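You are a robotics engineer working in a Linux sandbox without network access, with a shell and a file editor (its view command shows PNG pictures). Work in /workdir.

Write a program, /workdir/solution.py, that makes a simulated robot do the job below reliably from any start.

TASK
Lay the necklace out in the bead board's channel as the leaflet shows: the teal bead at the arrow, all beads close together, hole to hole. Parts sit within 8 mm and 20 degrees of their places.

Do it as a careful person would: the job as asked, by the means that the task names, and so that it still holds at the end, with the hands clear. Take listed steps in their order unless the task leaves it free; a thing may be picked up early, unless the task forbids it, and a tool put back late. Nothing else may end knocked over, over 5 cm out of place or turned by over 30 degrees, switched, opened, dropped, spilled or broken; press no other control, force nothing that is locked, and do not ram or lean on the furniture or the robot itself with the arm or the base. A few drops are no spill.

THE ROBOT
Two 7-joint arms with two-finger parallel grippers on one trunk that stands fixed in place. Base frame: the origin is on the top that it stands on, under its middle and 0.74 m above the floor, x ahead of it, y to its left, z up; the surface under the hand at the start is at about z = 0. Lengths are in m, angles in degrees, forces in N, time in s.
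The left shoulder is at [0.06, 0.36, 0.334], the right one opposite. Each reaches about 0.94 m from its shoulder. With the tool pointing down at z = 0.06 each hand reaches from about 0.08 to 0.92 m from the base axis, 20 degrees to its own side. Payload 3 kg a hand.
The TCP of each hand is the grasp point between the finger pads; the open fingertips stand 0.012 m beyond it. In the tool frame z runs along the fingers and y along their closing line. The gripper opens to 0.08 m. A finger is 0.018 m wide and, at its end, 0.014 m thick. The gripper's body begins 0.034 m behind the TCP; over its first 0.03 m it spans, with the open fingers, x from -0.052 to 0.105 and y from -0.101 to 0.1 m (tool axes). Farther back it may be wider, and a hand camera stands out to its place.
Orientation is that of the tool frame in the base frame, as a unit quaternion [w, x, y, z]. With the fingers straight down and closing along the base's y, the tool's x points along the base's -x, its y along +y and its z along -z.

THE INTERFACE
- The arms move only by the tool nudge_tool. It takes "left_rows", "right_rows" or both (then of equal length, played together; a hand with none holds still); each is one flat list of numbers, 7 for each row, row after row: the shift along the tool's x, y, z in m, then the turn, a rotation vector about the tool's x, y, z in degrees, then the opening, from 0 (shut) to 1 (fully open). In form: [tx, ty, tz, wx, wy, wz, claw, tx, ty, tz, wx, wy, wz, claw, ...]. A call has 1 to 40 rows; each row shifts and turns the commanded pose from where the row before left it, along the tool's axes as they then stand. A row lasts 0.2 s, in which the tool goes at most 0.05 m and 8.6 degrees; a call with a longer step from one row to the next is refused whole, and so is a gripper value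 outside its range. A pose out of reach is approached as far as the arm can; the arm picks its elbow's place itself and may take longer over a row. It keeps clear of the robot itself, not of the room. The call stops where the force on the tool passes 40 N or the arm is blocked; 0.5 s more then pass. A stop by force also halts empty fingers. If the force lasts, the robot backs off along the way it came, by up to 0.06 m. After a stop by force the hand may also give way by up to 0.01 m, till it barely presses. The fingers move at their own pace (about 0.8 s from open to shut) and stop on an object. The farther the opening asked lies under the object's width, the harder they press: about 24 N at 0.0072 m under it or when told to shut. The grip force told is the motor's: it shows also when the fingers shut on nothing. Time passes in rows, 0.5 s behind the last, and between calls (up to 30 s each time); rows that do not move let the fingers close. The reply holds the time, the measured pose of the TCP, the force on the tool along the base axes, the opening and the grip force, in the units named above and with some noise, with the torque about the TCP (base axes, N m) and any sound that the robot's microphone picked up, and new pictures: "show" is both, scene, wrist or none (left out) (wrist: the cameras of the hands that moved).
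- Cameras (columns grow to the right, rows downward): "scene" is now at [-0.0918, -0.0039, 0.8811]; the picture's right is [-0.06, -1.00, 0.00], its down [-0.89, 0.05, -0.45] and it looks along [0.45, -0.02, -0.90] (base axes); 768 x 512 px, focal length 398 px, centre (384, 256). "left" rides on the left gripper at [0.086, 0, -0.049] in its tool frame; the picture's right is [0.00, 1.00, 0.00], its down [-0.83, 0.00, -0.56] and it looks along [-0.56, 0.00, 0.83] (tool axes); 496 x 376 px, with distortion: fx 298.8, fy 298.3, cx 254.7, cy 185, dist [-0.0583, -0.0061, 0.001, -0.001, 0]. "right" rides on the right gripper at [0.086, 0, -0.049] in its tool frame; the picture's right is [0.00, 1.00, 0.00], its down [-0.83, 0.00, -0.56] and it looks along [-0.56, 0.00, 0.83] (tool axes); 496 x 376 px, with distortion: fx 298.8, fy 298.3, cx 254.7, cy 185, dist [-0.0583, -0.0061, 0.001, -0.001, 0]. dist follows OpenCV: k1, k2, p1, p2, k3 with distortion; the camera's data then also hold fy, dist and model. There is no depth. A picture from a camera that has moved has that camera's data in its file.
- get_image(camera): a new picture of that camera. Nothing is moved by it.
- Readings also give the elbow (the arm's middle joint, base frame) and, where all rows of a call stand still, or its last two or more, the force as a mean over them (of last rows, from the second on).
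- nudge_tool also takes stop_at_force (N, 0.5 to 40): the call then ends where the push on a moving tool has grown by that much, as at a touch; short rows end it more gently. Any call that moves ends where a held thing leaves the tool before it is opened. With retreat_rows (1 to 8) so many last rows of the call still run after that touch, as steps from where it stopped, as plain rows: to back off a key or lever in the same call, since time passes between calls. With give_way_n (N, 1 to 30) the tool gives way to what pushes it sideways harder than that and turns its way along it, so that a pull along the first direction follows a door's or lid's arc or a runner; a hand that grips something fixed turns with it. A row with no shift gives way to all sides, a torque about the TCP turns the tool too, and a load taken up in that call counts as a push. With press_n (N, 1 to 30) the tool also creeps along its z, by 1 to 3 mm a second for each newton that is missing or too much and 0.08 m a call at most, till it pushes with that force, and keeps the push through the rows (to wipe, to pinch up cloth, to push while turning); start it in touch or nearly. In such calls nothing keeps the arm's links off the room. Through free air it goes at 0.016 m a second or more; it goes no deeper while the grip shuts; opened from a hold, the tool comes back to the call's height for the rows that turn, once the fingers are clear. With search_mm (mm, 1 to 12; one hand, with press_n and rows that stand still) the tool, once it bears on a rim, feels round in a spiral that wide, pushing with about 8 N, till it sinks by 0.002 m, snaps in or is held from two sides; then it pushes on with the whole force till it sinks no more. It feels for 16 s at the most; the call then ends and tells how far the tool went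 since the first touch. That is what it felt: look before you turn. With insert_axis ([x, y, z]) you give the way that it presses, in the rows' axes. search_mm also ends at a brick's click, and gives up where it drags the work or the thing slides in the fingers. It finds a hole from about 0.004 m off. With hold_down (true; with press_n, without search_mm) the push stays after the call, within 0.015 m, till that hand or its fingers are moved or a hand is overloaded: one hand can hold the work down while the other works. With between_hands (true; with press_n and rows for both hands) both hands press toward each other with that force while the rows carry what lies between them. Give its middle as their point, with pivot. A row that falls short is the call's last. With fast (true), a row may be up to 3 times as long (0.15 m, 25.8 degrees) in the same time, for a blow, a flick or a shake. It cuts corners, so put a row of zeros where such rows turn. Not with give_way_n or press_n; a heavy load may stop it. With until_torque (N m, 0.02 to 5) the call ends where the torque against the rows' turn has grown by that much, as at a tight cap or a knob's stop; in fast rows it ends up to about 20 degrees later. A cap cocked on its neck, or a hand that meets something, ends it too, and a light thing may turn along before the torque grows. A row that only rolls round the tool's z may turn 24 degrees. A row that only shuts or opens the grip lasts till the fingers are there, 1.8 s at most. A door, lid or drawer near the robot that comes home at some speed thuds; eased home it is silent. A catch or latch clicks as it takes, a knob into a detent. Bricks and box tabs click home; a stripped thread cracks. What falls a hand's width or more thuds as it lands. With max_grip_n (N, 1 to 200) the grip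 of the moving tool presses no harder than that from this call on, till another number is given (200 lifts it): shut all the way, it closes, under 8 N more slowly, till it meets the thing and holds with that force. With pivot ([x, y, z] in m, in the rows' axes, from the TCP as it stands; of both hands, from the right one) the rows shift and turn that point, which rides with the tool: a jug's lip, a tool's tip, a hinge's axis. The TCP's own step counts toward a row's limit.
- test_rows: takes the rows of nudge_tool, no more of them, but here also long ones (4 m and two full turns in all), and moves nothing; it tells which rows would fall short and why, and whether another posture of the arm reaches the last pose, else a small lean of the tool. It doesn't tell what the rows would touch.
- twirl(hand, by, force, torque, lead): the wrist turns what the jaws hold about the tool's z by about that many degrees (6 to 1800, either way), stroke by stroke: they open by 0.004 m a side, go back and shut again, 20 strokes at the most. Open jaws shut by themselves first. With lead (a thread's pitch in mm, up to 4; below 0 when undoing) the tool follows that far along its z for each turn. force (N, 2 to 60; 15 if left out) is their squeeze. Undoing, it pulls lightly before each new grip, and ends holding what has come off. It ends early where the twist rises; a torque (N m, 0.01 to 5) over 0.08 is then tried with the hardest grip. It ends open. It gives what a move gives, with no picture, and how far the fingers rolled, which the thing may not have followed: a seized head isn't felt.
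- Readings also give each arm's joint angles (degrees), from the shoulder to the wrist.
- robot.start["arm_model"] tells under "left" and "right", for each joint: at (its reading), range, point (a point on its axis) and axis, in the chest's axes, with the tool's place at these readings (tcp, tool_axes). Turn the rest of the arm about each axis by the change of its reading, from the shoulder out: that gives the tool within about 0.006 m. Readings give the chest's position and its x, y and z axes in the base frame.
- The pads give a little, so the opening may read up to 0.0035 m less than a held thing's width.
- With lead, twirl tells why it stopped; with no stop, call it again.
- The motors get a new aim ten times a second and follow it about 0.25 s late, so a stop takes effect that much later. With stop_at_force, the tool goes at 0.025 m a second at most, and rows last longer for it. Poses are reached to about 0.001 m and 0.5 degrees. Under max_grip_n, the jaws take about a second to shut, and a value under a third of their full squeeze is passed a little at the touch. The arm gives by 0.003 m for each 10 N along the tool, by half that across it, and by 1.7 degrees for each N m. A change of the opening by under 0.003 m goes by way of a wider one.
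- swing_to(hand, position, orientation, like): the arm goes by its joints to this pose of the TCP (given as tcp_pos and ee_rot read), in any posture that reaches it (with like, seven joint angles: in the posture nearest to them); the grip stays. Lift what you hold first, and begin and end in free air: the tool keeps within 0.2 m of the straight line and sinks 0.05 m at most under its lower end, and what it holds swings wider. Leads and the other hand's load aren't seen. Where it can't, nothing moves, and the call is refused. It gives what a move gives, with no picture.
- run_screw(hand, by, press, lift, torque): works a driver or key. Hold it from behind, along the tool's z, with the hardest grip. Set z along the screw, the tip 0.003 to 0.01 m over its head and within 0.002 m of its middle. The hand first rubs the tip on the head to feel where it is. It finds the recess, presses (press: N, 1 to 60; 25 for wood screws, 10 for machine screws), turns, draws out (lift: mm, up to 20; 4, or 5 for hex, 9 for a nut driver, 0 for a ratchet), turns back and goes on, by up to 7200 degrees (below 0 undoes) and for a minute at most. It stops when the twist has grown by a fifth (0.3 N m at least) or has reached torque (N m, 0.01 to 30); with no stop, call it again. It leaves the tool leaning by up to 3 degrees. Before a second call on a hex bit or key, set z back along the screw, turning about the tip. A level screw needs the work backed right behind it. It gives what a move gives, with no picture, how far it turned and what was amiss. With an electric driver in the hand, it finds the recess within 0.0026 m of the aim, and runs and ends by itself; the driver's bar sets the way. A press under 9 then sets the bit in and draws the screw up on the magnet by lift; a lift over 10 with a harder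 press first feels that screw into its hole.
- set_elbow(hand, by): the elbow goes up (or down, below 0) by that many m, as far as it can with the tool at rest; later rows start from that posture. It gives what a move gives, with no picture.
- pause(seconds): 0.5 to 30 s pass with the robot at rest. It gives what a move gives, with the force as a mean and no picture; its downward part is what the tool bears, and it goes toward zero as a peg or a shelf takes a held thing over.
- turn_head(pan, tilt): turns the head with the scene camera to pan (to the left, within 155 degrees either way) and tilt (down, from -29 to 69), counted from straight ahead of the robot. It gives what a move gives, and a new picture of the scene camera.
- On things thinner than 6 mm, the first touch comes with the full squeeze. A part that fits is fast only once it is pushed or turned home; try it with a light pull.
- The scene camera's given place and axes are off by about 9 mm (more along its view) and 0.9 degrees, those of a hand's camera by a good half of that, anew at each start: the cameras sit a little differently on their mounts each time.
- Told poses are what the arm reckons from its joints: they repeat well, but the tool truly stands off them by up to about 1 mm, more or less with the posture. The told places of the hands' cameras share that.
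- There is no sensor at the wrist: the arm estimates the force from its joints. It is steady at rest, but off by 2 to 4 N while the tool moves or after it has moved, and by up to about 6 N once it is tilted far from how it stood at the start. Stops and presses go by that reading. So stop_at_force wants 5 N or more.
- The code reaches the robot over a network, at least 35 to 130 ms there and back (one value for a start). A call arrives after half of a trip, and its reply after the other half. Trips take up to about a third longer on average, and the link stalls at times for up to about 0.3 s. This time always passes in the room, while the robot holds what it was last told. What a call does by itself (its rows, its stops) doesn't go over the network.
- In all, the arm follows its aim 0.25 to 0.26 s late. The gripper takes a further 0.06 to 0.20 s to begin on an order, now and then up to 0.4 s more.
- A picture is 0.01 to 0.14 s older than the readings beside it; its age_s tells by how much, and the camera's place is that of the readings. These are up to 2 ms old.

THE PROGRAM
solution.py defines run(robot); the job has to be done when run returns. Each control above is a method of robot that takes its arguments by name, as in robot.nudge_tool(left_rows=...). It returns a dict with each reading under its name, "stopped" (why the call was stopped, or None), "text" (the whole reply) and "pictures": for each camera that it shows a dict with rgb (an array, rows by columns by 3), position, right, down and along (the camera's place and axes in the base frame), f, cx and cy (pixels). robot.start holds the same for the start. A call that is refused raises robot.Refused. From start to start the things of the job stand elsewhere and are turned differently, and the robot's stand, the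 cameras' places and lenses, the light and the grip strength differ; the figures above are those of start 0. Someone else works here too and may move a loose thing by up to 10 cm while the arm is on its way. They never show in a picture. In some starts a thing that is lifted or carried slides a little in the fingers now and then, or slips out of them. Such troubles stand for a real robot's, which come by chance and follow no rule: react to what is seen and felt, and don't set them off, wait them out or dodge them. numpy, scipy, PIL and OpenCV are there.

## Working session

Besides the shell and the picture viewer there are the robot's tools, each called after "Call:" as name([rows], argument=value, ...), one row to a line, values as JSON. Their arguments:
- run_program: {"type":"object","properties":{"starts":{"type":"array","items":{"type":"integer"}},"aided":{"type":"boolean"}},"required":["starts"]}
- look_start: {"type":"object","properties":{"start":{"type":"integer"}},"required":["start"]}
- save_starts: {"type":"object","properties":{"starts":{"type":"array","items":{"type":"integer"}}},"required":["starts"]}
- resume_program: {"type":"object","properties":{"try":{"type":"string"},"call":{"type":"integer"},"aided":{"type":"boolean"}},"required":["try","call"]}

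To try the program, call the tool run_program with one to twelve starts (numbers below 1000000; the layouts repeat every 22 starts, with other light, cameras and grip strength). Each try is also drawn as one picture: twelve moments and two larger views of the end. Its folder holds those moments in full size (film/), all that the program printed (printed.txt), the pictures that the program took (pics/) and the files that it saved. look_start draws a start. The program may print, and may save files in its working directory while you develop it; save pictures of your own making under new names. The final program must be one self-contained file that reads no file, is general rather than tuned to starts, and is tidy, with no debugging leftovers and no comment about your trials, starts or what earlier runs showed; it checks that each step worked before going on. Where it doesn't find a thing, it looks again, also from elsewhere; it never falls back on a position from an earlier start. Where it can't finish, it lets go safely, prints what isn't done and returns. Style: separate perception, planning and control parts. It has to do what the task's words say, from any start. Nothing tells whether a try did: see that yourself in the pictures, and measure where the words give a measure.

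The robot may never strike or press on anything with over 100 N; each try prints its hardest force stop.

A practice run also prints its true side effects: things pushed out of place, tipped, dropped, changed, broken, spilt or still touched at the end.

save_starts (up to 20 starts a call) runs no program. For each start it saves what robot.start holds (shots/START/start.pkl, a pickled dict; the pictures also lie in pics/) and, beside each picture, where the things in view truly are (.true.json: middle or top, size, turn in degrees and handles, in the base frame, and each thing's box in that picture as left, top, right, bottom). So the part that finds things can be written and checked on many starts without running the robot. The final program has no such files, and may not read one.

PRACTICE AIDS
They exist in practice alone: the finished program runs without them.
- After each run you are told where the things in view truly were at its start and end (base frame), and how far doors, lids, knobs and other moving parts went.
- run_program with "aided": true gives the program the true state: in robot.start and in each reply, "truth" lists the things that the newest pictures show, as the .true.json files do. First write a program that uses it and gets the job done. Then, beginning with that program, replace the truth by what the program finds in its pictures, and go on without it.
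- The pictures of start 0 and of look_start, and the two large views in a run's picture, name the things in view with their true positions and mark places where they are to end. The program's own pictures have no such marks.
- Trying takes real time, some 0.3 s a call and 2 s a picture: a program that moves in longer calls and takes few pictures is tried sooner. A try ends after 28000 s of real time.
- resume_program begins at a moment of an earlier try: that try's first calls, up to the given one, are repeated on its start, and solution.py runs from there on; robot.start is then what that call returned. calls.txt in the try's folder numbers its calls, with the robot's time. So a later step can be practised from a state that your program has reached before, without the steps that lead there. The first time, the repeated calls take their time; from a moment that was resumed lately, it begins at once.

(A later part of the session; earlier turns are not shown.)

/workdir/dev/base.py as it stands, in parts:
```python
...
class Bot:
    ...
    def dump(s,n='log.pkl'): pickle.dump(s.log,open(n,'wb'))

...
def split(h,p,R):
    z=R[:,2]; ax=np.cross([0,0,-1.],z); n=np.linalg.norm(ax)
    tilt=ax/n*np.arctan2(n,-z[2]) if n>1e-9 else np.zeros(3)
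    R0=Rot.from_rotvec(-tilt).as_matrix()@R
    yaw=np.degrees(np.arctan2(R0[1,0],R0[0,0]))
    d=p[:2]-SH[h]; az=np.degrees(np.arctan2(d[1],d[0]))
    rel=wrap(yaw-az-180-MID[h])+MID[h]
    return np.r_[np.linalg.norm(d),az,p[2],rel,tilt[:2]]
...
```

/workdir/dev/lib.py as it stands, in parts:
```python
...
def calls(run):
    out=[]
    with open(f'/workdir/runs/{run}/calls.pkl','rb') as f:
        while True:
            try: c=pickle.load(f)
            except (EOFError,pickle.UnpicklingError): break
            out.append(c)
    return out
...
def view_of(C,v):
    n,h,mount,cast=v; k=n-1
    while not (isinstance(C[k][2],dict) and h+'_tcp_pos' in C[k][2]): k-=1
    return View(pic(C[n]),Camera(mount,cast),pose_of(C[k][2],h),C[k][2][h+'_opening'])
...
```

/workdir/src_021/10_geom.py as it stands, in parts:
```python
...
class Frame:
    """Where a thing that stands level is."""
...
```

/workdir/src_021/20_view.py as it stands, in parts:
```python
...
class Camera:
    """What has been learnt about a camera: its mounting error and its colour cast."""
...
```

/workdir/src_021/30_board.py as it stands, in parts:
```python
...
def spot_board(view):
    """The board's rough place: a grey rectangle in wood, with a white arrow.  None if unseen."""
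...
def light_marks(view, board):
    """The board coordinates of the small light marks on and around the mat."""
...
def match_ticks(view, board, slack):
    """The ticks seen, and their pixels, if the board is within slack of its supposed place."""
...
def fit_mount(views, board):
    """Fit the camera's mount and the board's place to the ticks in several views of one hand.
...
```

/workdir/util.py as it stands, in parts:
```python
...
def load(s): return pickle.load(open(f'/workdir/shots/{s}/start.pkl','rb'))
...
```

Call:
run_program(starts=[98,78,81,83,84,85,86], aided=true)

```text
start 98: the program ran to its end; ended at 897 s after 670 calls; force stops 0; side effects: none; picture: runs/023_start98/film.png
truly, at the start (base frame, m): bead board middle [0.31, -0.126, 0.01], turned -87.0 degrees; large teal barrel bead middle [0.181, 0.078, 0.014], turned -109.0 degrees; gold melon bead middle [0.32, 0.117, 0.019], turned -90.0 degrees; gold melon bead middle [0.32, 0.074, 0.02], turned 5.0 degrees; red barrel bead middle [0.143, 0.146, 0.012], turned -110.0 degrees; white melon bead middle [0.416, -0.3, 0.011], turned -30.0 degrees; white melon bead middle [0.32, -0.357, 0.02], turned -90.0 degrees; blue barrel bead middle [0.444, -0.514, 0.011], turned -38.0 degrees; blue barrel bead middle [0.32, 0.173, 0.021], turned -90.0 degrees; orange faceted bead middle [0.37, 0.075, 0.019], turned -90.0 degrees; orange faceted bead middle [0.32, 0.246, 0.02], turned -26.0 degrees; green barrel bead middle [0.506, 0.122, 0.01], turned 153.0 degrees; purple faceted bead middle [0.32, -0.469, 0.018], turned -90.0 degrees; purple faceted bead middle [0.172, 0.203, 0.009], turned -119.0 degrees; black barrel bead middle [0.32, -0.301, 0.018], turned -90.0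 degrees; black barrel bead middle [0.27, -0.315, 0.018], turned -90.0 degrees
truly, at the end (base frame, m): bead board middle [0.31, -0.126, 0.01], turned -87.0 degrees; large teal barrel bead middle [0.238, -0.13, 0.032], turned -87.0 degrees; gold melon bead middle [0.243, -0.155, 0.028], turned 110.0 degrees; gold melon bead middle [0.24, -0.103, 0.028], turned 73.0 degrees; red barrel bead middle [0.248, -0.083, 0.03], turned 62.0 degrees; red barrel bead middle [0.254, -0.175, 0.03], turned -55.0 degrees; white melon bead middle [0.263, -0.064, 0.028], turned -138.0 degrees; white melon bead middle [0.27, -0.192, 0.028], turned 144.0 degrees; blue barrel bead middle [0.289, -0.203, 0.029], turned -24.0 degrees; blue barrel bead middle [0.281, -0.051, 0.029], turned 30.0 degrees; orange faceted bead middle [0.302, -0.042, 0.028], turned 9.0 degrees; orange faceted bead middle [0.312, -0.209, 0.028], turned -3.0 degrees; green barrel bead middle [0.324, -0.04, 0.027], turned -177.0 degrees; green barrel bead middle [0.333, -0.21, 0.027], turned 3.0 degrees; purple faceted bead middle [0.355, -0.209, 0.026], turned 3.0 degrees; purple faceted bead middle [0.346, -0.039, 0.026], turned 4.0 degrees
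The necklace is laid out.

start 78: the program ran to its end; ended at 1004 s after 784 calls; force stops 0; side effects: none; picture: runs/023_start78/film.png
truly, at the start (base frame, m): bead board middle [0.3, -0.039, 0.01], turned 177.0 degrees; large teal barrel bead middle [0.166, 0.117, 0.014], turned 21.0 degrees; gold melon bead middle [0.32, 0.217, 0.019], turned -90.0 degrees; gold melon bead middle [0.32, 0.161, 0.019], turned -90.0 degrees; red barrel bead middle [0.248, 0.222, 0.024], turned -72.0 degrees; red barrel bead middle [0.253, -0.384, 0.025], turned -55.0 degrees; white melon bead middle [0.37, -0.215, 0.02], turned -90.0 degrees; white melon bead middle [0.321, -0.3, 0.02], turned -72.0 degrees; blue barrel bead middle [0.416, -0.383, 0.011], turned 67.0 degrees; blue barrel bead middle [0.32, 0.273, 0.021], turned -90.0 degrees; orange faceted bead middle [0.412, 0.184, 0.01], turned 55.0 degrees; orange faceted bead middle [0.348, 0.401, 0.01], turned -92.0 degrees; green barrel bead middle [0.518, 0.286, 0.01], turned 134.0 degrees; green barrel bead middle [0.175, -0.286, 0.01], turned 33.0 degrees; purple faceted bead middle [0.298, -0.431, 0.009], turned -39.0 degrees; purple faceted bead middle [0.126, 0.252, 0.009], turned -56.0 degrees
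truly, at the end (base frame, m): bead board middle [0.3, -0.039, 0.01], turned 177.0 degrees; large teal barrel bead middle [0.303, 0.033, 0.032], turned -2.0 degrees; gold melon bead middle [0.277, 0.03, 0.027], turned -166.0 degrees; gold melon bead middle [0.329, 0.028, 0.027], turned -20.0 degrees; red barrel bead middle [0.257, 0.022, 0.03], turned -153.0 degrees; red barrel bead middle [0.349, 0.017, 0.03], turned 145.0 degrees; white melon bead middle [0.366, 0.001, 0.028], turned 126.0 degrees; white melon bead middle [0.238, 0.008, 0.028], turned -132.0 degrees; blue barrel bead middle [0.377, -0.018, 0.029], turned 114.0 degrees; blue barrel bead middle [0.225, -0.01, 0.029], turned -121.0 degrees; orange faceted bead middle [0.383, -0.041, 0.028], turned -85.0 degrees; orange faceted bead middle [0.217, -0.032, 0.028], turned 79.0 degrees; green barrel bead middle [0.384, -0.062, 0.027], turned 90.0 degrees; green barrel bead middle [0.214, -0.054, 0.027], turned 87.0 degrees; purple faceted bead middle [0.382, -0.084, 0.026], turned 87.0 degrees; purple faceted bead middle [0.213, -0.075, 0.026], turned 88.0 degrees
The necklace is laid out.

start 81: the program did not end by itself; ended at 40462 s after 34982 calls; force stops 0; side effects: none; picture: runs/023_start81/film.png
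truly, at the start (base frame, m): bead board middle [0.316, -0.033, 0.01], turned -89.0 degrees; large teal barrel bead middle [0.149, 0.172, 0.014], turned 47.0 degrees; gold melon bead middle [0.33, 0.212, 0.019], turned -88.0 degrees; gold melon bead middle [0.335, 0.1, 0.01], turned -151.0 degrees; red barrel bead middle [0.21, 0.256, 0.012], turned 80.0 degrees; red barrel bead middle [0.198, -0.352, 0.022], turned -115.0 degrees; white melon bead middle [0.461, -0.162, 0.011], turned 33.0 degrees; white melon bead middle [0.285, -0.285, 0.02], turned -115.0 degrees; blue barrel bead middle [0.321, -0.415, 0.011], turned 44.0 degrees; blue barrel bead middle [0.328, 0.267, 0.021], turned -88.0 degrees; orange faceted bead middle [0.42, 0.16, 0.01], turned 165.0 degrees; orange faceted bead middle [0.316, 0.38, 0.01], turned 110.0 degrees; green barrel bead middle [0.455, 0.386, 0.01], turned -156.0 degrees; green barrel bead middle [0.218, -0.309, 0.02], turned -62.0 degrees; purple faceted bead middle [0.237, -0.386, 0.018], turned -115.0 degrees; purple faceted bead middle [0.189, 0.356, 0.009], turned 116.0 degrees
truly, at the end (base frame, m): bead board middle [0.316, -0.033, 0.01], turned -89.0 degrees; gold melon bead middle [0.33, 0.212, 0.019], turned -88.0 degrees; gold melon bead middle [0.335, 0.1, 0.01], turned -151.0 degrees; red barrel bead middle [0.21, 0.256, 0.012], turned 80.0 degrees; white melon bead middle [0.461, -0.162, 0.011], turned 33.0 degrees; blue barrel bead middle [0.321, -0.415, 0.011], turned 44.0 degrees; blue barrel bead middle [0.328, 0.267, 0.021], turned -88.0 degrees; orange faceted bead middle [0.42, 0.16, 0.01], turned 165.0 degrees; orange faceted bead middle [0.316, 0.38, 0.01], turned 110.0 degrees; green barrel bead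 middle [0.455, 0.386, 0.01], turned -156.0 degrees; purple faceted bead middle [0.189, 0.356, 0.009], turned 116.0 degrees; pink barrel bead middle [0.423, -0.39, 0.008], turned 129.0 degrees; pink barrel bead middle [0.379, 0.241, 0.017], turned -88.0 degrees; leaflet middle [0.616, 0.084, 0.133], turned -91.0 degrees; grooved sorting board middle [0.329, 0.24, 0.006], turned -88.0 degrees

start 83: the program ran to its end; ended at 839 s after 621 calls; force stops 0; side effects: none; picture: runs/023_start83/film.png
truly, at the start (base frame, m): bead board middle [0.291, 0.09, 0.01], turned -86.0 degrees; large teal barrel bead middle [0.252, 0.253, 0.027], turned 171.0 degrees; gold melon bead middle [0.32, 0.317, 0.019], turned -90.0 degrees; gold melon bead middle [0.32, 0.261, 0.019], turned -90.0 degrees; red barrel bead middle [0.187, 0.363, 0.012], turned 150.0 degrees; red barrel bead middle [0.179, -0.125, 0.012], turned 147.0 degrees; white melon bead middle [0.368, -0.061, 0.011], turned -96.0 degrees; white melon bead middle [0.382, -0.18, 0.02], turned -80.0 degrees; blue barrel bead middle [0.448, -0.269, 0.021], turned -80.0 degrees; blue barrel bead middle [0.32, 0.373, 0.021], turned -90.0 degrees; orange faceted bead middle [0.37, 0.275, 0.019], turned -90.0 degrees; orange faceted bead middle [0.303, 0.508, 0.01], turned 67.0 degrees; green barrel bead middle [0.47, 0.4, 0.01], turned -97.0 degrees; green barrel bead middle [0.252, -0.169, 0.01], turned -152.0 degrees; purple faceted bead middle [0.401, -0.291, 0.018], turned -80.0 degrees; black barrel bead middle [0.372, -0.125, 0.018], turned -80.0 degrees
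truly, at the end (base frame, m): bead board middle [0.291, 0.09, 0.01], turned -86.0 degrees; large teal barrel bead middle [0.219, 0.086, 0.032], turned 93.0 degrees; gold melon bead middle [0.225, 0.06, 0.028], turned -65.0 degrees; gold melon bead middle [0.222, 0.112, 0.027], turned 76.0 degrees; red barrel bead middle [0.23, 0.132, 0.03], turned 64.0 degrees; red barrel bead middle [0.236, 0.04, 0.03], turned -54.0 degrees; white melon bead middle [0.252, 0.023, 0.028], turned -36.0 degrees; white melon bead middle [0.244, 0.151, 0.028], turned 42.0 degrees; blue barrel bead middle [0.272, 0.012, 0.029], turned -23.0 degrees; blue barrel bead middle [0.262, 0.164, 0.029], turned 31.0 degrees; orange faceted bead middle [0.284, 0.173, 0.028], turned 10.0 degrees; orange faceted bead middle [0.295, 0.006, 0.028], turned 174.0 degrees; green barrel bead middle [0.306, 0.176, 0.027], turned -176.0 degrees; green barrel bead middle [0.316, 0.006, 0.027], turned -176.0 degrees; purple faceted bead middle [0.336, 0.008, 0.026], turned -176.0 degrees; purple faceted bead middle [0.327, 0.177, 0.026], turned 4.0 degrees
The necklace is laid out.

start 84: the program ran to its end; ended at 1175 s after 851 calls; force stops 0; side effects: none; picture: runs/023_start84/film.png
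truly, at the start (base frame, m): bead board middle [0.291, -0.01, 0.01], turned -90.0 degrees; large teal barrel bead middle [0.132, 0.166, 0.014], turned -57.0 degrees; gold melon bead middle [0.32, 0.217, 0.019], turned -90.0 degrees; gold melon bead middle [0.32, 0.161, 0.019], turned -90.0 degrees; red barrel bead middle [0.179, 0.265, 0.012], turned 147.0 degrees; red barrel bead middle [0.251, -0.375, 0.025], turned 162.0 degrees; white melon bead middle [0.444, -0.188, 0.011], turned 8.0 degrees; white melon bead middle [0.32, -0.257, 0.02], turned -90.0 degrees; blue barrel bead middle [0.415, -0.33, 0.011], turned 168.0 degrees; blue barrel bead middle [0.32, 0.273, 0.021], turned -90.0 degrees; orange faceted bead middle [0.37, 0.194, 0.02], turned -26.0 degrees; orange faceted bead middle [0.344, 0.378, 0.01], turned 166.0 degrees; green barrel bead middle [0.389, 0.434, 0.01], turned -146.0 degrees; green barrel bead middle [0.15, -0.249, 0.01], turned 91.0 degrees; purple faceted bead middle [0.36, -0.438, 0.009], turned -83.0 degrees; black barrel bead middle [0.32, -0.201, 0.018], turned -90.0 degrees
truly, at the end (base frame, m): bead board middle [0.291, -0.01, 0.01], turned -90.0 degrees; large teal barrel bead middle [0.218, -0.009, 0.032], turned -91.0 degrees; gold melon bead middle [0.222, -0.036, 0.027], turned -73.0 degrees; gold melon bead middle [0.223, 0.017, 0.027], turned 73.0 degrees; red barrel bead middle [0.232, 0.037, 0.03], turned 57.0 degrees; red barrel bead middle [0.232, -0.056, 0.03], turned -58.0 degrees; white melon bead middle [0.248, 0.054, 0.028], turned -142.0 degrees; white melon bead middle [0.247, -0.073, 0.028], turned 139.0 degrees; blue barrel bead middle [0.266, -0.086, 0.029], turned 152.0 degrees; blue barrel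 bead middle [0.267, 0.067, 0.029], turned 27.0 degrees; orange faceted bead middle [0.29, 0.074, 0.028], turned 9.0 degrees; orange faceted bead middle [0.288, -0.093, 0.028], turned -7.0 degrees; green barrel bead middle [0.312, 0.075, 0.027], turned 0.0 degrees; green barrel bead middle [0.308, -0.095, 0.027], turned 178.0 degrees; purple faceted bead middle [0.331, -0.095, 0.026], turned 180.0 degrees; purple faceted bead middle [0.332, 0.075, 0.026], turned 3.0 degrees
The necklace is laid out.

start 85: the program ran to its end; ended at 1044 s after 779 calls; force stops 0; side effects: none; picture: runs/023_start85/film.png
truly, at the start (base frame, m): bead board middle [0.252, -0.016, 0.01], turned -91.0 degrees; large teal barrel bead middle [0.254, 0.184, 0.027], turned -3.0 degrees; gold melon bead middle [0.32, 0.217, 0.019], turned -90.0 degrees; gold melon bead middle [0.32, 0.161, 0.019], turned -90.0 degrees; red barrel bead middle [0.27, 0.245, 0.022], turned -90.0 degrees; red barrel bead middle [0.217, -0.351, 0.012], turned 63.0 degrees; white melon bead middle [0.39, -0.172, 0.021], turned 43.0 degrees; white melon bead middle [0.337, -0.248, 0.02], turned -92.0 degrees; blue barrel bead middle [0.384, -0.347, 0.021], turned -92.0 degrees; blue barrel bead middle [0.32, 0.273, 0.021], turned -90.0 degrees; orange faceted bead middle [0.419, 0.141, 0.01], turned 89.0 degrees; orange faceted bead middle [0.335, 0.372, 0.01], turned 177.0 degrees; green barrel bead middle [0.492, 0.384, 0.01], turned -159.0 degrees; green barrel bead middle [0.228, -0.299, 0.01], turned 36.0 degrees; purple faceted bead middle [0.306, -0.437, 0.009], turned -118.0 degrees; purple faceted bead middle [0.191, 0.356, 0.009], turned 132.0 degrees
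truly, at the end (base frame, m): bead board middle [0.311, -0.001, 0.01], turned -83.0 degrees; large teal barrel bead middle [0.239, -0.011, 0.032], turned -82.0 degrees; gold melon bead middle [0.247, -0.036, 0.027], turned -66.0 degrees; gold melon bead middle [0.24, 0.016, 0.027], turned -100.0 degrees; red barrel bead middle [0.247, 0.036, 0.03], turned 66.0 degrees; red barrel bead middle [0.259, -0.054, 0.03], turned -53.0 degrees; white melon bead middle [0.276, -0.07, 0.028], turned 147.0 degrees; white melon bead middle [0.259, 0.056, 0.028], turned -134.0 degrees; blue barrel bead middle [0.296, -0.08, 0.029], turned 159.0 degrees; blue barrel bead middle [0.278, 0.072, 0.029], turned 34.0 degrees; orange faceted bead middle [0.298, 0.082, 0.028], turned -166.0 degrees; orange faceted bead middle [0.319, -0.084, 0.028], turned -1.0 degrees; green barrel bead middle [0.319, 0.086, 0.027], turned -173.0 degrees; green barrel bead middle [0.34, -0.083, 0.027], turned 7.0 degrees; purple faceted bead middle [0.361, -0.081, 0.026], turned 7.0 degrees; purple faceted bead middle [0.34, 0.088, 0.026], turned -173.0 degrees
The necklace is laid out.

start 86: the program ran to its end; ended at 982 s after 712 calls; force stops 0; side effects: none; picture: runs/023_start86/film.png
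truly, at the start (base frame, m): bead board middle [0.313, -0.121, 0.01], turned -88.0 degrees; large teal barrel bead middle [0.149, 0.091, 0.014], turned -179.0 degrees; gold melon bead middle [0.316, 0.119, 0.019], turned -88.0 degrees; gold melon bead middle [0.318, 0.063, 0.019], turned -88.0 degrees; red barrel bead middle [0.153, 0.199, 0.012], turned 77.0 degrees; white melon bead middle [0.451, -0.321, 0.011], turned 169.0 degrees; white melon bead middle [0.326, -0.354, 0.02], turned -88.0 degrees; blue barrel bead middle [0.463, -0.459, 0.011], turned -172.0 degrees; blue barrel bead middle [0.314, 0.175, 0.021], turned -88.0 degrees; orange faceted bead middle [0.386, 0.014, 0.011], turned 0.0 degrees; orange faceted bead middle [0.301, 0.283, 0.01], turned -95.0 degrees; green barrel bead middle [0.453, 0.189, 0.01], turned -45.0 degrees; purple faceted bead middle [0.348, -0.553, 0.009], turned -33.0 degrees; purple faceted bead middle [0.362, 0.307, 0.009], turned -115.0 degrees; black barrel bead middle [0.324, -0.298, 0.018], turned -88.0 degrees; black barrel bead middle [0.169, -0.269, 0.009], turned -122.0 degrees
truly, at the end (base frame, m): bead board middle [0.313, -0.121, 0.01], turned -88.0 degrees; large teal barrel bead middle [0.241, -0.123, 0.032], turned -87.0 degrees; gold melon bead middle [0.246, -0.149, 0.028], turned 109.0 degrees; gold melon bead middle [0.244, -0.097, 0.027], turned -106.0 degrees; red barrel bead middle [0.253, -0.077, 0.03], turned -120.0 degrees; red barrel bead middle [0.256, -0.169, 0.03], turned 125.0 degrees; white melon bead middle [0.269, -0.058, 0.028], turned 37.0 degrees; white melon bead middle [0.272, -0.186, 0.028], turned 142.0 degrees; blue barrel bead middle [0.291, -0.198, 0.029], turned -25.0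 degrees; blue barrel bead middle [0.287, -0.045, 0.029], turned 29.0 degrees; orange faceted bead middle [0.309, -0.037, 0.028], turned -169.0 degrees; orange faceted bead middle [0.313, -0.204, 0.028], turned -9.0 degrees; green barrel bead middle [0.331, -0.036, 0.027], turned -178.0 degrees; green barrel bead middle [0.335, -0.205, 0.027], turned 2.0 degrees; purple faceted bead middle [0.356, -0.205, 0.026], turned -178.0 degrees; purple faceted bead middle [0.351, -0.035, 0.026], turned 2.0 degrees
The necklace is laid out.
```

```bash
cd /workdir; df -h . | tail -1; du -sh runs/023_start81; head -30 runs/023_start81/log.txt | cut -c1-200; grep TROUBLE runs/023_start81/log.txt | cut -d']' -f2 | sort | uniq -c; cat runs/023_start81/printed.txt | tail -5
```

```text
/dev/vda        252G  7.5G   74G  10% /
3.4G	runs/023_start81
[21 20] calibrated left [ 0.3154 -0.0329  0.02  ] -89.18183313580248 [ 0.0004 -0.0006  0.0035 -0.0052 -0.0043  0.0004]
[110 128] TROUBLE Trouble("the right camera can't make out the board's scale")
[202 235] TROUBLE Trouble("the right camera can't make out the board's scale")
[295 342] TROUBLE Trouble("the right camera can't make out the board's scale")
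[388 449] TROUBLE Trouble("the right camera can't make out the board's scale")
[479 555] TROUBLE Trouble("the right camera can't make out the board's scale")
[572 663] TROUBLE Trouble("the right camera can't make out the board's scale")
[665 770] TROUBLE Trouble("the right camera can't make out the board's scale")
[758 878] TROUBLE Trouble("the right camera can't make out the board's scale")
[849 984] TROUBLE Trouble("the right camera can't make out the board's scale")
[941 1091] TROUBLE Trouble("the right camera can't make out the board's scale")
[1034 1200] TROUBLE Trouble("the right camera can't make out the board's scale")
[1125 1304] TROUBLE Trouble("the right camera can't make out the board's scale")
[1218 1411] TROUBLE Trouble("the right camera can't make out the board's scale")
[1310 1520] TROUBLE Trouble("the right camera can't make out the board's scale")
[1403 1626] TROUBLE Trouble("the right camera can't make out the board's scale")
[1495 1732] TROUBLE Trouble("the right camera can't make out the board's scale")
[1588 1840] TROUBLE Trouble("the right camera can't make out the board's scale")
[1680 1947] TROUBLE Trouble("the right camera can't make out the board's scale")
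[1772 2053] TROUBLE Trouble("the right camera can't make out the board's scale")
[1865 2161] TROUBLE Trouble("the right camera can't make out the board's scale")
[1958 2269] TROUBLE Trouble("the right camera can't make out the board's scale")
[2051 2375] TROUBLE Trouble("the right camera can't make out the board's scale")
[2143 2480] TROUBLE Trouble("the right camera can't make out the board's scale")
[2236 2586] TROUBLE Trouble("the right camera can't make out the board's scale")
[2328 2693] TROUBLE Trouble("the right camera can't make out the board's scale")
[2419 2796] TROUBLE Trouble("the right camera can't make out the board's scale")
[2512 2901] TROUBLE Trouble("the right camera can't make out the board's scale")
[2604 3006] TROUBLE Trouble("the right camera can't make out the board's scale")
[2696 3113] TROUBLE Trouble("the right camera can't make out the board's scale")
    378  TROUBLE Trouble("the right camera can't make out the board's scale")
```

```bash
cd /workdir; for s in 98 78 83 84 85 86; do echo == $s; grep -c refused runs/023_start$s/log.txt; grep "TROUBLE\|SHOVE\|STOPPED\|REFUSED\|survey" runs/023_start$s/log.txt | cut -c1-140; done
```

```text
== 98
0
[64 72] survey 19 0 [ 0.3095 -0.1256  0.02  ] -86.77596307325146 Frame(origin=array([ 0.46 , -0.124,  0.   ]), yaw=1.5) 2
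== 78
2
[64 71] survey 19 0 [ 0.3002 -0.0387  0.02  ] 176.8498174806153 Frame(origin=array([ 0.488, -0.016,  0.   ]), yaw=-2.5) 2
[69 86] TROUBLE Trouble("a teal bead isn't where it was")
[97 114] survey 19 0 [ 0.3002 -0.0388  0.02  ] 176.8622533700266 Frame(origin=array([ 0.488, -0.016,  0.   ]), yaw=-2.5) 2
[251 311] STOPPED stopped in row 10 (left hand): the held thing left the tool; the commanded pose is now the measured one
[251 311] TROUBLE Trouble('stopped in row 10 (left hand): the held thing left the tool; the commanded pose is now the measured one')
[282 343] survey 19 5 [ 0.3003 -0.0386  0.02  ] 177.03218714171396 Frame(origin=array([ 0.488, -0.016,  0.   ]), yaw=-2.5) 2
== 83
0
[64 74] survey 19 0 [0.2909 0.0911 0.02  ] -86.42785506681572 Frame(origin=array([0.52 , 0.144, 0.   ]), yaw=-4.0) 2
== 84
11
[64 76] survey 19 0 [ 0.2909 -0.01    0.02  ] -90.22191541145457 Frame(origin=array([ 0.504, -0.06 ,  0.   ]), yaw=-8.0) 2
[151 208] STOPPED stopped in row 14 (left hand): the held thing left the tool; the commanded pose is now the measured one
[151 208] TROUBLE Trouble('stopped in row 14 (left hand): the held thing left the tool; the commanded pose is now the measured one')
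[183 247] survey 19 3 [ 0.2904 -0.0095  0.02  ] -90.30669010841548 Frame(origin=array([ 0.504, -0.06 ,  0.   ]), yaw=-8.0) 2
[203 287] STOPPED stopped in row 1 (left hand): the held thing left the tool; the commanded pose is now the measured one
[203 287] TROUBLE Trouble("a red bead didn't get down to the board")
[234 320] survey 19 3 [ 0.2908 -0.01    0.02  ] -90.35088009682589 Frame(origin=array([ 0.504, -0.06 ,  0.   ]), yaw=-8.0) 2
[265 384] TROUBLE Trouble("a red bead isn't where it was")
[293 416] survey 19 4 [ 0.2909 -0.0101  0.02  ] -90.26934429892114 Frame(origin=array([ 0.504, -0.06 ,  0.   ]), yaw=-8.0) 2
[311 446] TROUBLE Trouble('the fingers met something beside a red bead')
[340 479] survey 19 4 [ 0.2906 -0.0097  0.02  ] -90.23727553554842 Frame(origin=array([ 0.504, -0.06 ,  0.   ]), yaw=-8.0) 2
== 85
0
[90 105] survey 19 0 [ 0.3101 -0.0013  0.02  ] -82.66663772603978 Frame(origin=array([0.496, 0.072, 0.   ]), yaw=1.0) 2
[108 135] STOPPED stopped in row 8 (right hand): the held thing left the tool; the commanded pose is now the measured one
[108 135] TROUBLE Trouble('stopped in row 8 (right hand): the held thing left the tool; the commanded pose is now the measured one')
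[140 168] survey 19 0 [ 0.3101 -0.0013  0.02  ] -82.64570712589183 Frame(origin=array([0.496, 0.072, 0.   ]), yaw=1.0) 2
== 86
1
[64 71] survey 19 0 [ 0.3126 -0.1212  0.02  ] -88.42562573780539 Frame(origin=array([ 0.492, -0.08 ,  0.   ]), yaw=7.5) 2
[403 577] STOPPED stopped in row 11 (right hand): the force on the tool changed by as much as was asked; the commanded pose now lies on the 
```

```bash
cd /workdir; cat src/30_board.py; cd dev; cat > cutrun.py <<'EOF'
import pickle,sys
f=open('/workdir/runs/023_start81/calls.pkl','rb'); o=open('/tmp/c81.pkl','wb')
for i in range(320): pickle.dump(pickle.load(f),o)
o.close()
EOF
python cutrun.py; cp /tmp/c81.pkl ../runs/023_start81/calls.pkl; python - <<'EOF'
from lib import *
C=calls('023_start81')
print([(i,c[1]['camera']) for i,c in enumerate(C[:112]) if c[0]=='get_image'])
EOF
```

```text
# =============================================================================
# Perception: the bead board, and the cameras' mounts
# =============================================================================

def greyness(tone, wood=0.42):
    """1 for grey and white, -1 for wood of this yellowness."""
    return np.clip((wood - 0.15 - tone[..., 2]) / 0.1, -1, 1)


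def plan_evidence(views, plan, height, judge):
    """What judge makes of the shades on a level plane, as a mean over the views; 0 where unseen."""
    votes, voters = 0.0, 0.0
    for view in views:
        rgb, valid = view.resample(plan.points(height), cv2.GaussianBlur(view.colours, (0, 0), 0.8))
        votes, voters = votes + judge(shades(rgb)) * valid, voters + valid
    return votes / np.maximum(voters, 1)


def spot_board(view):
    """The board's rough place: a grey rectangle in wood, with a white arrow.  None if unseen."""
    def template(local):
        distance = box_distance(local, MAT_HALF)
        return contrast((distance < 0) & (distance > -0.03), (distance > 0) & (distance < 0.016))

    plan = Plan((0.0, -0.42), (0.62, 0.42), 0.004)
    rgb, valid = view.resample(plan.points(MAT_HEIGHT))
    wood = np.percentile(shades(rgb[valid])[:, 2], 65) if valid.any() else 0.0
    evidence = plan_evidence([view], plan, MAT_HEIGHT, lambda tone: greyness(tone, wood - 0.04))
    mat, score = best_rectangle(evidence, plan, template, np.arange(0, 180, 4), MAT_HEIGHT)
    if score < 0.6:
        return None
    light = cv2.GaussianBlur(view.colours.min(2), (0, 0), 1.0)
    spots = ARROW.mean(0) + 0.003 * np.stack(np.meshgrid([-1, 0, 1], [-1, 0, 1]), -1)
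    choices = [Frame(mat.origin, wrap(mat.yaw + half_turn)) for half_turn in (0, 180)]
    return max(choices, key=lambda frame: view.resample(frame.to_world(spots), light)[0].max())


def light_marks(view, board):
    """The board coordinates of the small light marks on and around the mat."""
    plan = Plan((-0.11, -0.10), (0.11, 0.125), 0.0005)
    grey, valid = view.resample(board.to_world(plan.points(0.0)), view.colours.min(2))
    grey = cv2.GaussianBlur(grey, (0, 0), 1.0)
    ground = cv2.medianBlur(np.clip(grey, 0, 255).astype(np.uint8), 15).astype(np.float32)
    excess = (grey - ground) / (ground + 10) * cv2.erode(valid.astype(np.uint8), np.ones((9, 9)))
    count, labels, stats, _ = cv2.connectedComponentsWithStats((excess > 0.055).astype(np.uint8))
    marks = []
    for label in range(1, count):
        left, top, width, height, area = stats[label]
        if 10 <= area <= 130 and 6 <= max(width, height) <= 28:
            window = np.s_[top:top + height, left:left + width]
            weight = (excess[window] - 0.04) * (labels[window] == label)
            marks.append([np.average(plan.x[window], weights=weight),
                          np.average(plan.y[window], weights=weight)])
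    return np.array(marks).reshape(-1, 2)


def match_ticks(view, board, slack):
    """The ticks seen, and their pixels, if the board is within slack of its supposed place."""
    marks, pattern = light_marks(view, board), TICKS @ [1, 1j]
    nothing = np.zeros((0, 2)), np.zeros((0, 2))
    if len(marks) < 5:
        return nothing
    spots, step = marks @ [1, 1j], 0.0005
    blank = np.ones((601, 601), np.uint8)
    blank[tuple(np.round(marks[:, ::-1] / step + 300).astype(int).T)] = 0
    likeness = np.exp(-(cv2.distanceTransform(blank, cv2.DIST_L2, 5) * step / 0.0016) ** 2)
    best, guess = 0.0, pattern
    for stretch in np.exp(square_spots(2.5 * slack, 0.018)):
        shifts = np.append((spots[:, None] - pattern * stretch).ravel(), 0)
        guesses = pattern * stretch + shifts[np.abs(shifts) < slack, None]
        scores = read_spots(likeness, guesses / step).sum(1)
        if scores.max() > best:
            best, guess = scores.max(), guesses[scores.argmax()]
    for tolerance in (0.0025, 0.0018, 0.0012):
        nearest = np.abs(guess[:, None] - spots).argmin(1)
        near = np.abs(guess - spots[nearest]) < tolerance
        if near.sum() < 5:
            return nothing
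        guess = np.polyval(np.polyfit(pattern[near], spots[nearest[near]], 1), pattern)
    return TICKS[near], view.project(board.to_world(marks[nearest[near]]))


def fit_mount(views, board):
    """Fit the camera's mount and the board's place to the ticks in several views of one hand.

    Returns the board's frame, or None if the views don't agree with the pattern.
    """
    camera = views[0].camera

    def apply(values):
        camera.mount = values[3:]
        return Frame(np.append(values[:2], MAT_HEIGHT), np.degrees(values[2]))

    def misfit(values, matches):
        frame = apply(values)
        errors = [(view.project(frame.to_world(ticks)) - pixels).ravel()
                  for view, (ticks, pixels) in zip(views, matches)]
        return np.concatenate(errors + [values[3:6] / 0.02, values[6:] / 0.03])

    values = np.r_[board.origin[:2], np.radians(board.yaw), camera.mount]
    for slack in (0.03, 0.012, 0.003):
        matches = [match_ticks(view, board, slack) for view in views]
        matches = [(ticks, pixels) if len(ticks) >= 14 else (ticks[:0], pixels[:0]) for ticks, pixels in matches]
        fit = least_squares(misfit, values, args=(matches,), x_scale=0.001, loss="soft_l1", f_scale=0.5)
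        values = fit.x
        board = apply(values)
    enough = sum(len(ticks) > 0 for ticks, _ in matches) >= 3
    if enough and np.median(np.abs(fit.fun)) < 0.6:
        return board
    camera.mount = np.zeros(6)
    return None


def refit_board(view, board, slack=0.003, least=6):
    """The board's frame as this view's ticks tell it; None if they aren't about where they were."""
    ticks, pixels = match_ticks(view, board, slack)
    if len(ticks) < least:
        return None

    def misfit(change):
        frame = Frame(board.origin + np.append(change[:2], 0.0), board.yaw + np.degrees(change[2]))
        return np.append((view.project(frame.to_world(ticks)) - pixels).ravel(), change[2] / 0.003)

    change = least_squares(misfit, np.zeros(3), x_scale=0.001, loss="soft_l1", f_scale=0.5).x
    return Frame(board.origin + np.append(change[:2], 0.0), board.yaw + np.degrees(change[2]))


def find_board(views, board):
    """The board's frame in views from above, wherever it now is; None if unseen."""
    for search in (False, True):
        for view in views:
            rough = spot_board(view) if search else board
            found = rough and refit_board(view, rough, 0.03 if search else 0.003, 25)
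            if found:
                return found
    return None


def learn_cast(view, board):
    """Take the mat's grey for the camera's neutral colour."""
    grey, valid = view.resample(board.to_world(Plan((-0.05, -0.03), (0.05, 0.08), 0.004).points(0.0)),
                                view.rgb.astype(np.float32))
    colour = np.median(grey[valid], axis=0)
    view.camera.cast = (colour / colour.mean()).astype(np.float32)

[(3, 'scene'), (9, 'left'), (12, 'left'), (15, 'left'), (18, 'left'), (21, 'left'), (26, 'right'), (29, 'right'), (32, 'right'), (35, 'right'), (38, 'right'), (39, 'scene'), (44, 'left'), (47, 'left'), (50, 'left'), (55, 'right'), (58, 'right'), (61, 'right'), (64, 'right'), (67, 'right'), (68, 'scene'), (74, 'left'), (77, 'left'), (80, 'left'), (85, 'right'), (88, 'right'), (91, 'right'), (94, 'right'), (97, 'right'), (98, 'scene'), (104, 'left'), (107, 'left'), (110, 'left')]
```

```bash
cd /workdir/dev; cat > e_81.py <<'EOF'
from lib import *
C=calls('023_start81')
board=Frame(np.array([.316,-.033,.02]),-89.)
ims=[]
for side,ns in (('left',(9,12,15,18,21)),('right',(26,29,32,35,38))):
    cam=Camera(); V=[view_of(C,(n,side,cam.mount,cam.cast)) for n in ns]
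    for v in V: v.camera=cam
    print(side,[spot_board(v) for v in V][:2])
    print([len(light_marks(v,board)) for v in V],[len(match_ticks(v,board,.03)[0]) for v in V])
    print(fit_mount(V,board),cam.mount)
    ims.append(np.hstack([v.rgb[...,::-1] for v in V[:3]]))
cv2.imwrite('../v/pv.png',np.vstack(ims))
EOF
python e_81.py
```

```text
left [Frame(origin=array([ 0.316, -0.032,  0.02 ]), yaw=-90.0), Frame(origin=array([ 0.316, -0.032,  0.02 ]), yaw=-90.0)]
[57, 59, 55, 69, 47] [42, 42, 41, 42, 41]
Frame(origin=array([ 0.31542157, -0.03289383,  0.02      ]), yaw=np.float64(-89.18162314214986)) [ 0.00042479 -0.00055064  0.00344528 -0.00514669 -0.00424939  0.00040344]
right [Frame(origin=array([ 0.316, -0.06 ,  0.02 ]), yaw=-180.0), Frame(origin=array([ 0.316, -0.06 ,  0.02 ]), yaw=0.0)]
[50, 55, 46, 53, 49] [39, 42, 6, 42, 9]
Frame(origin=array([ 0.31557442, -0.03289881,  0.02      ]), yaw=np.float64(-88.89748646078175)) [-0.00011801 -0.00084238  0.02150044 -0.00607281  0.01087678 -0.00971304]
```

View /workdir/v/pv.png

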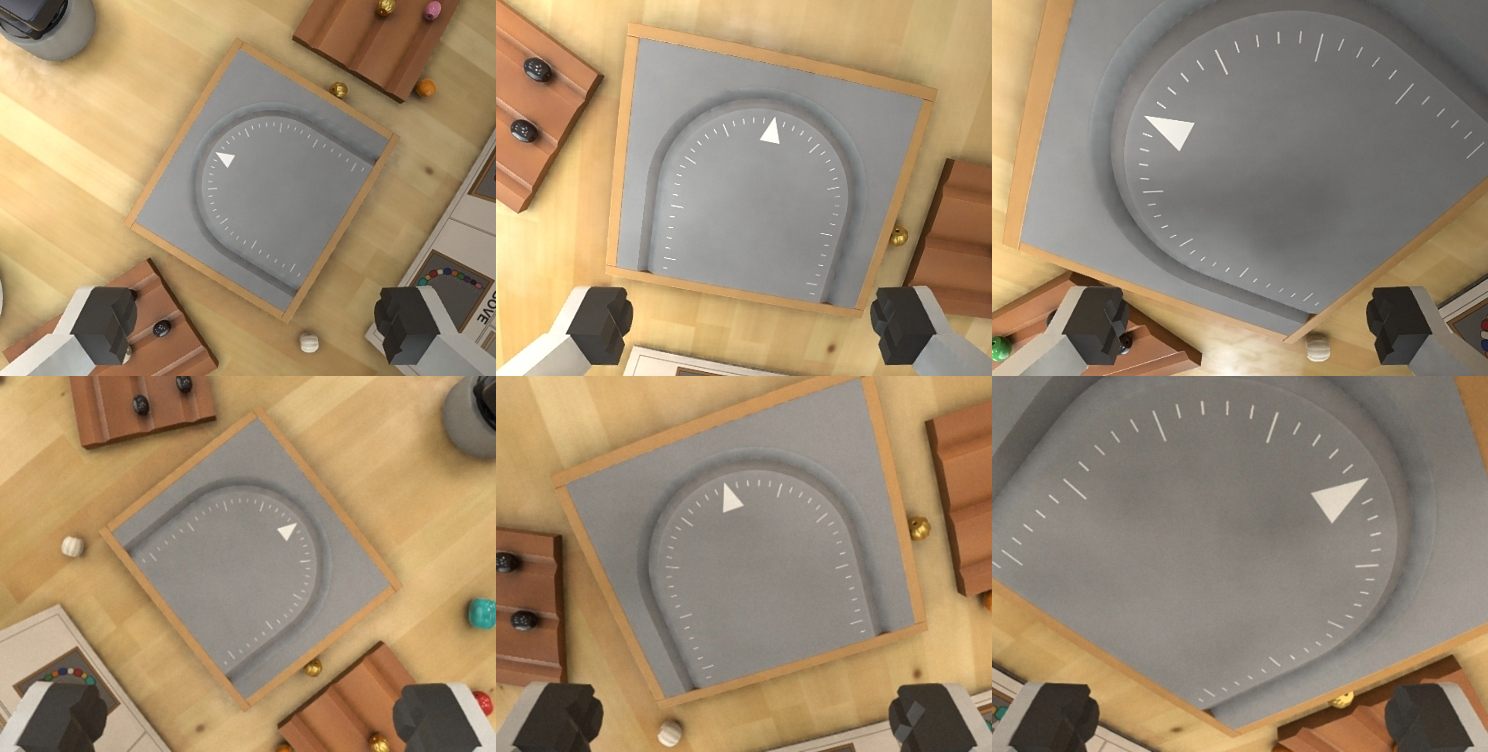

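```bash
cd /workdir; rm -rf runs/023_start81/pics; grep -h "calibrated" runs/0*/log.txt | sed 's/.*\[\([^[]*\)\]$/\1/' | python -c "
import sys,numpy as np
A=[]
for l in sys.stdin:
    try:
        a=list(map(float,l.split()))
        if len(a)==6: A.append(a)
    except: pass
A=np.array(A)*1000; print(len(A)); print('std',A.std(0).round(1)); print('max',np.abs(A).max(0).round(1)); print(np.sort(A[:,2]).round(0))"; ls -d runs/01[5-9]* runs/02* | tr '\n' ' '; sed -n 1,400p src/40_fit.py
```

```text
49
std [3.3 3.1 6.9 4.9 6.2 5.3]
max [ 9.1  8.9 15.7 14.3 17.7 12.1]
[-12. -11. -10. -10.  -9.  -8.  -8.  -7.  -6.  -6.  -6.  -6.  -5.  -5.
  -5.  -4.  -4.  -4.  -4.  -3.  -2.  -2.  -2.  -1.  -0.  -0.   1.   1.
   1.   2.   2.   3.   3.   4.   4.   4.   4.   5.   5.   6.   7.   8.
   8.   9.  10.  10.  13.  15.  16.]
runs/015_start1 runs/015_start16 runs/016_start45 runs/016_start47 runs/016_start52 runs/016_start53 runs/016_start57 runs/016_start60 runs/017_start53 runs/018_start57 runs/019_start53 runs/020_start53 runs/021_start44 runs/021_start49 runs/021_start51 runs/021_start58 runs/021_start65 runs/021_start75 runs/022_start68 runs/022_start70 runs/022_start72 runs/022_start76 runs/022_start77 runs/022_start80 runs/023_start78 runs/023_start81 runs/023_start83 runs/023_start84 runs/023_start85 runs/023_start86 runs/023_start98 

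# =============================================================================
# Perception: one bead, from close by
# =============================================================================
# Points of a picture are complex numbers here, and so are edges: an edge's
# angle is twice that of its normal, so that it doesn't matter which side is darker.

RIM_WEIGHT, HOLE_WEIGHT, FACE_WEIGHT = 0.7, 0.2, 0.2


def edge_field(rgb, valid, blur, floor):
    """The edges of a picture, each measured against the others around it."""
    tone = cv2.GaussianBlur(shades(rgb + 12.0) * np.float32([1.0, 1.6, 1.0]), (0, 0), blur)
    slope = np.gradient(tone, axis=1) + 1j * np.gradient(tone, axis=0)
    power = (np.abs(slope) ** 2).sum(2) * blur ** 2
    usable = cv2.erode(valid.astype(np.uint8), np.ones((int(3 * blur) | 1,) * 2))
    around = cv2.GaussianBlur(power * usable, (0, 0), 3 * blur)
    return (usable * blur ** 2 * (slope ** 2).sum(2) / (power + around + floor ** 2)).astype(np.complex64)


def roundness(edges, kind, spots, scale):
    """How plainly edges run round each of the spots at a bead's size; scale is in pixels a metre."""
    around = np.exp(2j * np.pi * np.arange(32) / 32)[:, None]
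    radii = np.linspace(0.96 * min(kind.radius, kind.half), 1.02 * np.hypot(kind.half, kind.face), 6)
    return (read_spots(edges, (spots[:, None, None] + around * radii) * scale) * around.conj() ** 2).real.max(2).mean(1)


def kind_by_colour(rgb, usual):
    """The kind of bead that has these colours where that brightness is usual, or None."""
    tone = np.median(shades(rgb), axis=0) - [usual, 0, 0]
    misfits = [np.linalg.norm((tone - kind.tone) / [0.25, 0.06, 0.08] / (1 + np.hypot(*kind.tone[1:]))) for kind in KINDS]
    return KINDS[np.argmin(misfits)] if min(misfits) < 3 else None


@lru_cache(maxsize=None)
def bead_shapes(kind, distance):
    """A bead's looks for each whole angle between its hole and the line of sight.

    Gives points with the edges expected there (outline, rim of the end face,
    ribs), and points of the end face (the hole first, then smooth ones).
    """
    around = np.exp(2j * np.pi * np.arange(48) / 48)
    normals = np.exp(2j * np.pi * np.arange(180) / 180)
    along = np.linspace(-1, 1, 11)[:, None]
    narrowing = kind.radius ** 2 - kind.face ** 2
    radii = np.sqrt(kind.radius ** 2 - narrowing * along ** 2)
    flat = np.r_[0, around[::6] * (kind.face + HOLE_RADIUS) / 2]
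    points, edges, faces = [], [], []
    for angle in np.radians(np.arange(91)):
        def nearness(x, ring):
            return x * np.cos(angle) - ring.real * np.sin(angle)

        def seen(x, ring):
            return (x * np.sin(angle) + ring.real * np.cos(angle) + 1j * ring.imag) / (1 - nearness(x, ring) / distance)

        cloud = seen(along * kind.half, radii * around)
        support = (cloud.reshape(-1, 1) * normals.conj()).real.max(0)
        reach = support / np.maximum((around[:, None] * normals.conj()).real, 1e-6)

        rim = cloud[-1, ::2]
        tangent = np.roll(rim, -1) - np.roll(rim, 1)
        inside = (support - (rim[:, None] * normals.conj()).real).min(1)
        facing = np.clip((np.cos(angle) - kind.half / distance) / 0.2, 0, 1)
        weight = facing * np.clip(inside / 0.001, 0, 1) * np.abs(tangent) / (0.5 * kind.radius)

        ribs = np.s_[2:-1:2, ::3]
        front = nearness(along * narrowing / kind.half, radii * around)[ribs].ravel().argsort()[-24:]
        rib_ways = np.gradient(cloud, axis=0)[ribs].ravel()[front]

        points.append(np.r_[around * reach.min(1), rim, cloud[ribs].ravel()[front]])
        edges.append(np.r_[normals[reach.argmin(1)] ** 2 / 48,
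                           -np.exp(2j * np.angle(tangent)) * weight * RIM_WEIGHT / 24,
                           -np.exp(2j * np.angle(rib_ways)) * kind.ribs / 24])
        faces.append(seen(kind.half, flat))
    return np.array(points), np.array(edges), np.array(faces)


class Sight:
    """A view's close-up around a point, on a plane square to the line of sight."""
    STEP = 0.00025

    def __init__(self, view, point, reach):
        self.eye, self.point = view.place, point
        self.distance = np.linalg.norm(point - self.eye)
        self.ray = (point - self.eye) / self.distance
        right = unit(np.cross(view.axes[:, 1], self.ray))
        down = np.cross(self.ray, right)
        self.basis = right + 1j * down
        self.half = int(reach / self.STEP)
        ticks = np.arange(-self.half, self.half + 1) * self.STEP
        self.rgb, self.valid = view.resample(point + ticks[None, :, None] * right + ticks[:, None, None] * down)
        blur = max(1.5, 0.9 * self.distance / view.focal[0] / self.STEP)
        self.edges = edge_field(self.rgb, self.valid, blur, 0.02)
        self.holes = self._dark_dots(blur)

    def _dark_dots(self, blur):
        light = cv2.GaussianBlur(np.log(self.rgb.max(2) + 12.0), (0, 0), max(blur, 2.0))
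        ring = 0.0022 / self.STEP * np.exp(2j * np.pi * np.arange(20) / 20)
        around = np.min([np.roll(light, (round(z.imag), round(z.real)), (0, 1)) for z in ring], axis=0)
        return np.tanh(np.maximum(around - light, 0) / 0.15) * self.valid

    def flatten(self, points):
        offset = points - self.point
        return offset @ self.basis / (1 + offset @ self.ray / self.distance)

    def direction(self, spot):
        return unit(self.point + (spot * self.basis.conj()).real - self.eye)

    def read(self, image, spots):
        return read_spots(image, spots / self.STEP)

    def match(self, kind, axes, spots, scale=1.0):
        """How well a bead fits, for each of the axes (rows) with its middle at each of the spots (columns)."""
        points, edges, faces = bead_shapes(kind, round(max(self.distance, 0.06) / 0.02) * 0.02)
        facing = -axes @ self.ray
        angle = np.round(np.degrees(np.arccos(np.minimum(np.abs(facing), 1)))).astype(int)
        twist = np.exp(1j * np.angle(axes @ self.basis * np.where(facing < 0, -1, 1)))[:, None]

        def placed(shape):
            return (shape[angle] * twist)[:, None] * np.reshape(scale, (-1, 1)) + spots[:, None]

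        outline = np.einsum("asp,ap->as", self.read(self.edges, placed(points)), (edges[angle] * twist ** 2).conj())
        face = placed(faces)
        end = HOLE_WEIGHT * self.read(self.holes, face[..., 0]) - FACE_WEIGHT * np.abs(self.read(self.edges, face[..., 1:])).mean(2)
        return outline.real + end * np.clip((np.abs(facing[:, None]) - 0.15) / 0.25, 0, 1)

    def roundest_spot(self, kind, slack):
        """Where, within slack, a round thing of the bead's size is."""
        spots = square_spots(slack, 0.0008)
        spots = spots[np.abs(spots) <= slack]
        return spots[roundness(self.edges, kind, spots, 1 / self.STEP).argmax()]


def spread_axes(count):
    """Unit vectors spread evenly over the upper half of a sphere."""
    height = (np.arange(count) + 0.5) / count
    flat = np.sqrt(1 - height ** 2) * np.exp(2.399963j * np.arange(count))
    return np.column_stack([flat.real, flat.imag, height])


def meeting_point(eyes, directions, guess, pull=1e-3):
    """The point nearest to all lines of sight; the guess settles what they leave open."""
    across = [np.eye(3) - np.outer(d, d) for d in directions]
    return np.linalg.solve(sum(across) + pull * np.eye(3), sum(a @ e for a, e in zip(across, eyes)) + pull * guess)


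Fit = namedtuple("Fit", "centre axis seen margin")
AXES = spread_axes(500)
LEAST_SCORE, PLAIN_LEAD = 0.3, 0.05


def fit_bead(views, kind, guess, slack, likely_axis=None):
    """Fit the bead's outline, end face and hole to views of it; a single view leaves it at the guess's height.

    Another axis than the likely one needs a plain lead.  The margin is the lead over any clearly other axis.
    """
    size = np.hypot(kind.half, kind.face) + 0.005
    sights = [Sight(view, guess, size + slack) for view in views]
    eyes = [sight.eye for sight in sights]
    tables, spots = [], []
    for sight in sights:
        spots.append(sight.roundest_spot(kind, slack) + square_spots(0.0018, 0.0006))
        tables.append(sight.match(kind, AXES, spots[-1]))
    total = np.mean([table.max(1) for table in tables], axis=0)
    if likely_axis is not None:
        total += PLAIN_LEAD * np.exp(-(line_angle(AXES, likely_axis) / 15) ** 2)
    best = total.argmax()
    axis = AXES[best]
    margin = total[best] - total[line_angle(AXES, axis) > 25].max()
    lines = [sight.direction(spot[table[best].argmax()]) for sight, spot, table in zip(sights, spots, tables)]
    centre = meeting_point(eyes, lines, guess)

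    cube = np.column_stack(combinations(*[np.arange(-2, 3)] * 3))
    if len(views) == 1:
        cube = cube - np.outer(cube @ lines[0], lines[0])
    for step, swing in ((0.0005, 0.06), (0.00025, 0.03)):
        first = unit(np.cross(axis, [0.3, 0.5, 0.8]))
        tips = square_spots(2 * swing, swing)[:, None]
        near_axes = unit(axis + tips.real * first + tips.imag * np.cross(axis, first))
        centres = centre + cube * step
        table = np.mean([sight.match(kind, near_axes, sight.flatten(centres),
                                     sight.distance / np.linalg.norm(centres - sight.eye, axis=1))
                         for sight in sights], axis=0)
        weight = np.exp((table - table.max()) / 0.008)
        axis, centre = unit(weight.sum(1) @ near_axes), weight.sum(0) @ centres / weight.sum()
    if len(views) == 1 and lines[0][2] < -0.4:
        centre = centre + lines[0] * (guess[2] - centre[2]) / lines[0][2]
    middle = sights[-1].read(sights[-1].rgb, sights[-1].flatten(centre) + square_spots(0.004, 0.001))
    fit = Fit(centre, axis, table.max() > LEAST_SCORE and kind_by_colour(middle, views[-1].brightness) is kind, margin)
    SCORE[0] = table.max()
    return fit


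def has_slid(view, kind, grip):
    """Whether a held bead is plainly seen off its supposed place in the fingers."""
    tool = view.tool
    sight = Sight(view, tool.p + tool.R @ grip.hold, np.hypot(kind.half, kind.face) + 0.013)
    down, aside = combinations(np.linspace(-0.008, 0.008, 33), (-0.0004, 0.0, 0.0004))
    centres = sight.point + np.outer(down, unit(np.cross(tool.R[:, 1], sight.ray))) + np.outer(aside, tool.R[:, 1])
    table = sight.match(kind, AXES, sight.flatten(centres))
    supposed = table[line_angle(AXES, tool.R @ grip.axis) < 10][:, np.abs(down) < 0.0016]
    best = np.unravel_index(table.argmax(), table.shape)
    say("  slid? lead %.2f sc %.2f shift %.1f %.1f angle %.0f" % (table.max() - supposed.max(), table.max(), down[best[1]] * 1e3, aside[best[1]] * 1e3, line_angle(AXES[best[0]], tool.R @ grip.axis)))
    return table.max() - supposed.max() > PLAIN_LEAD
```

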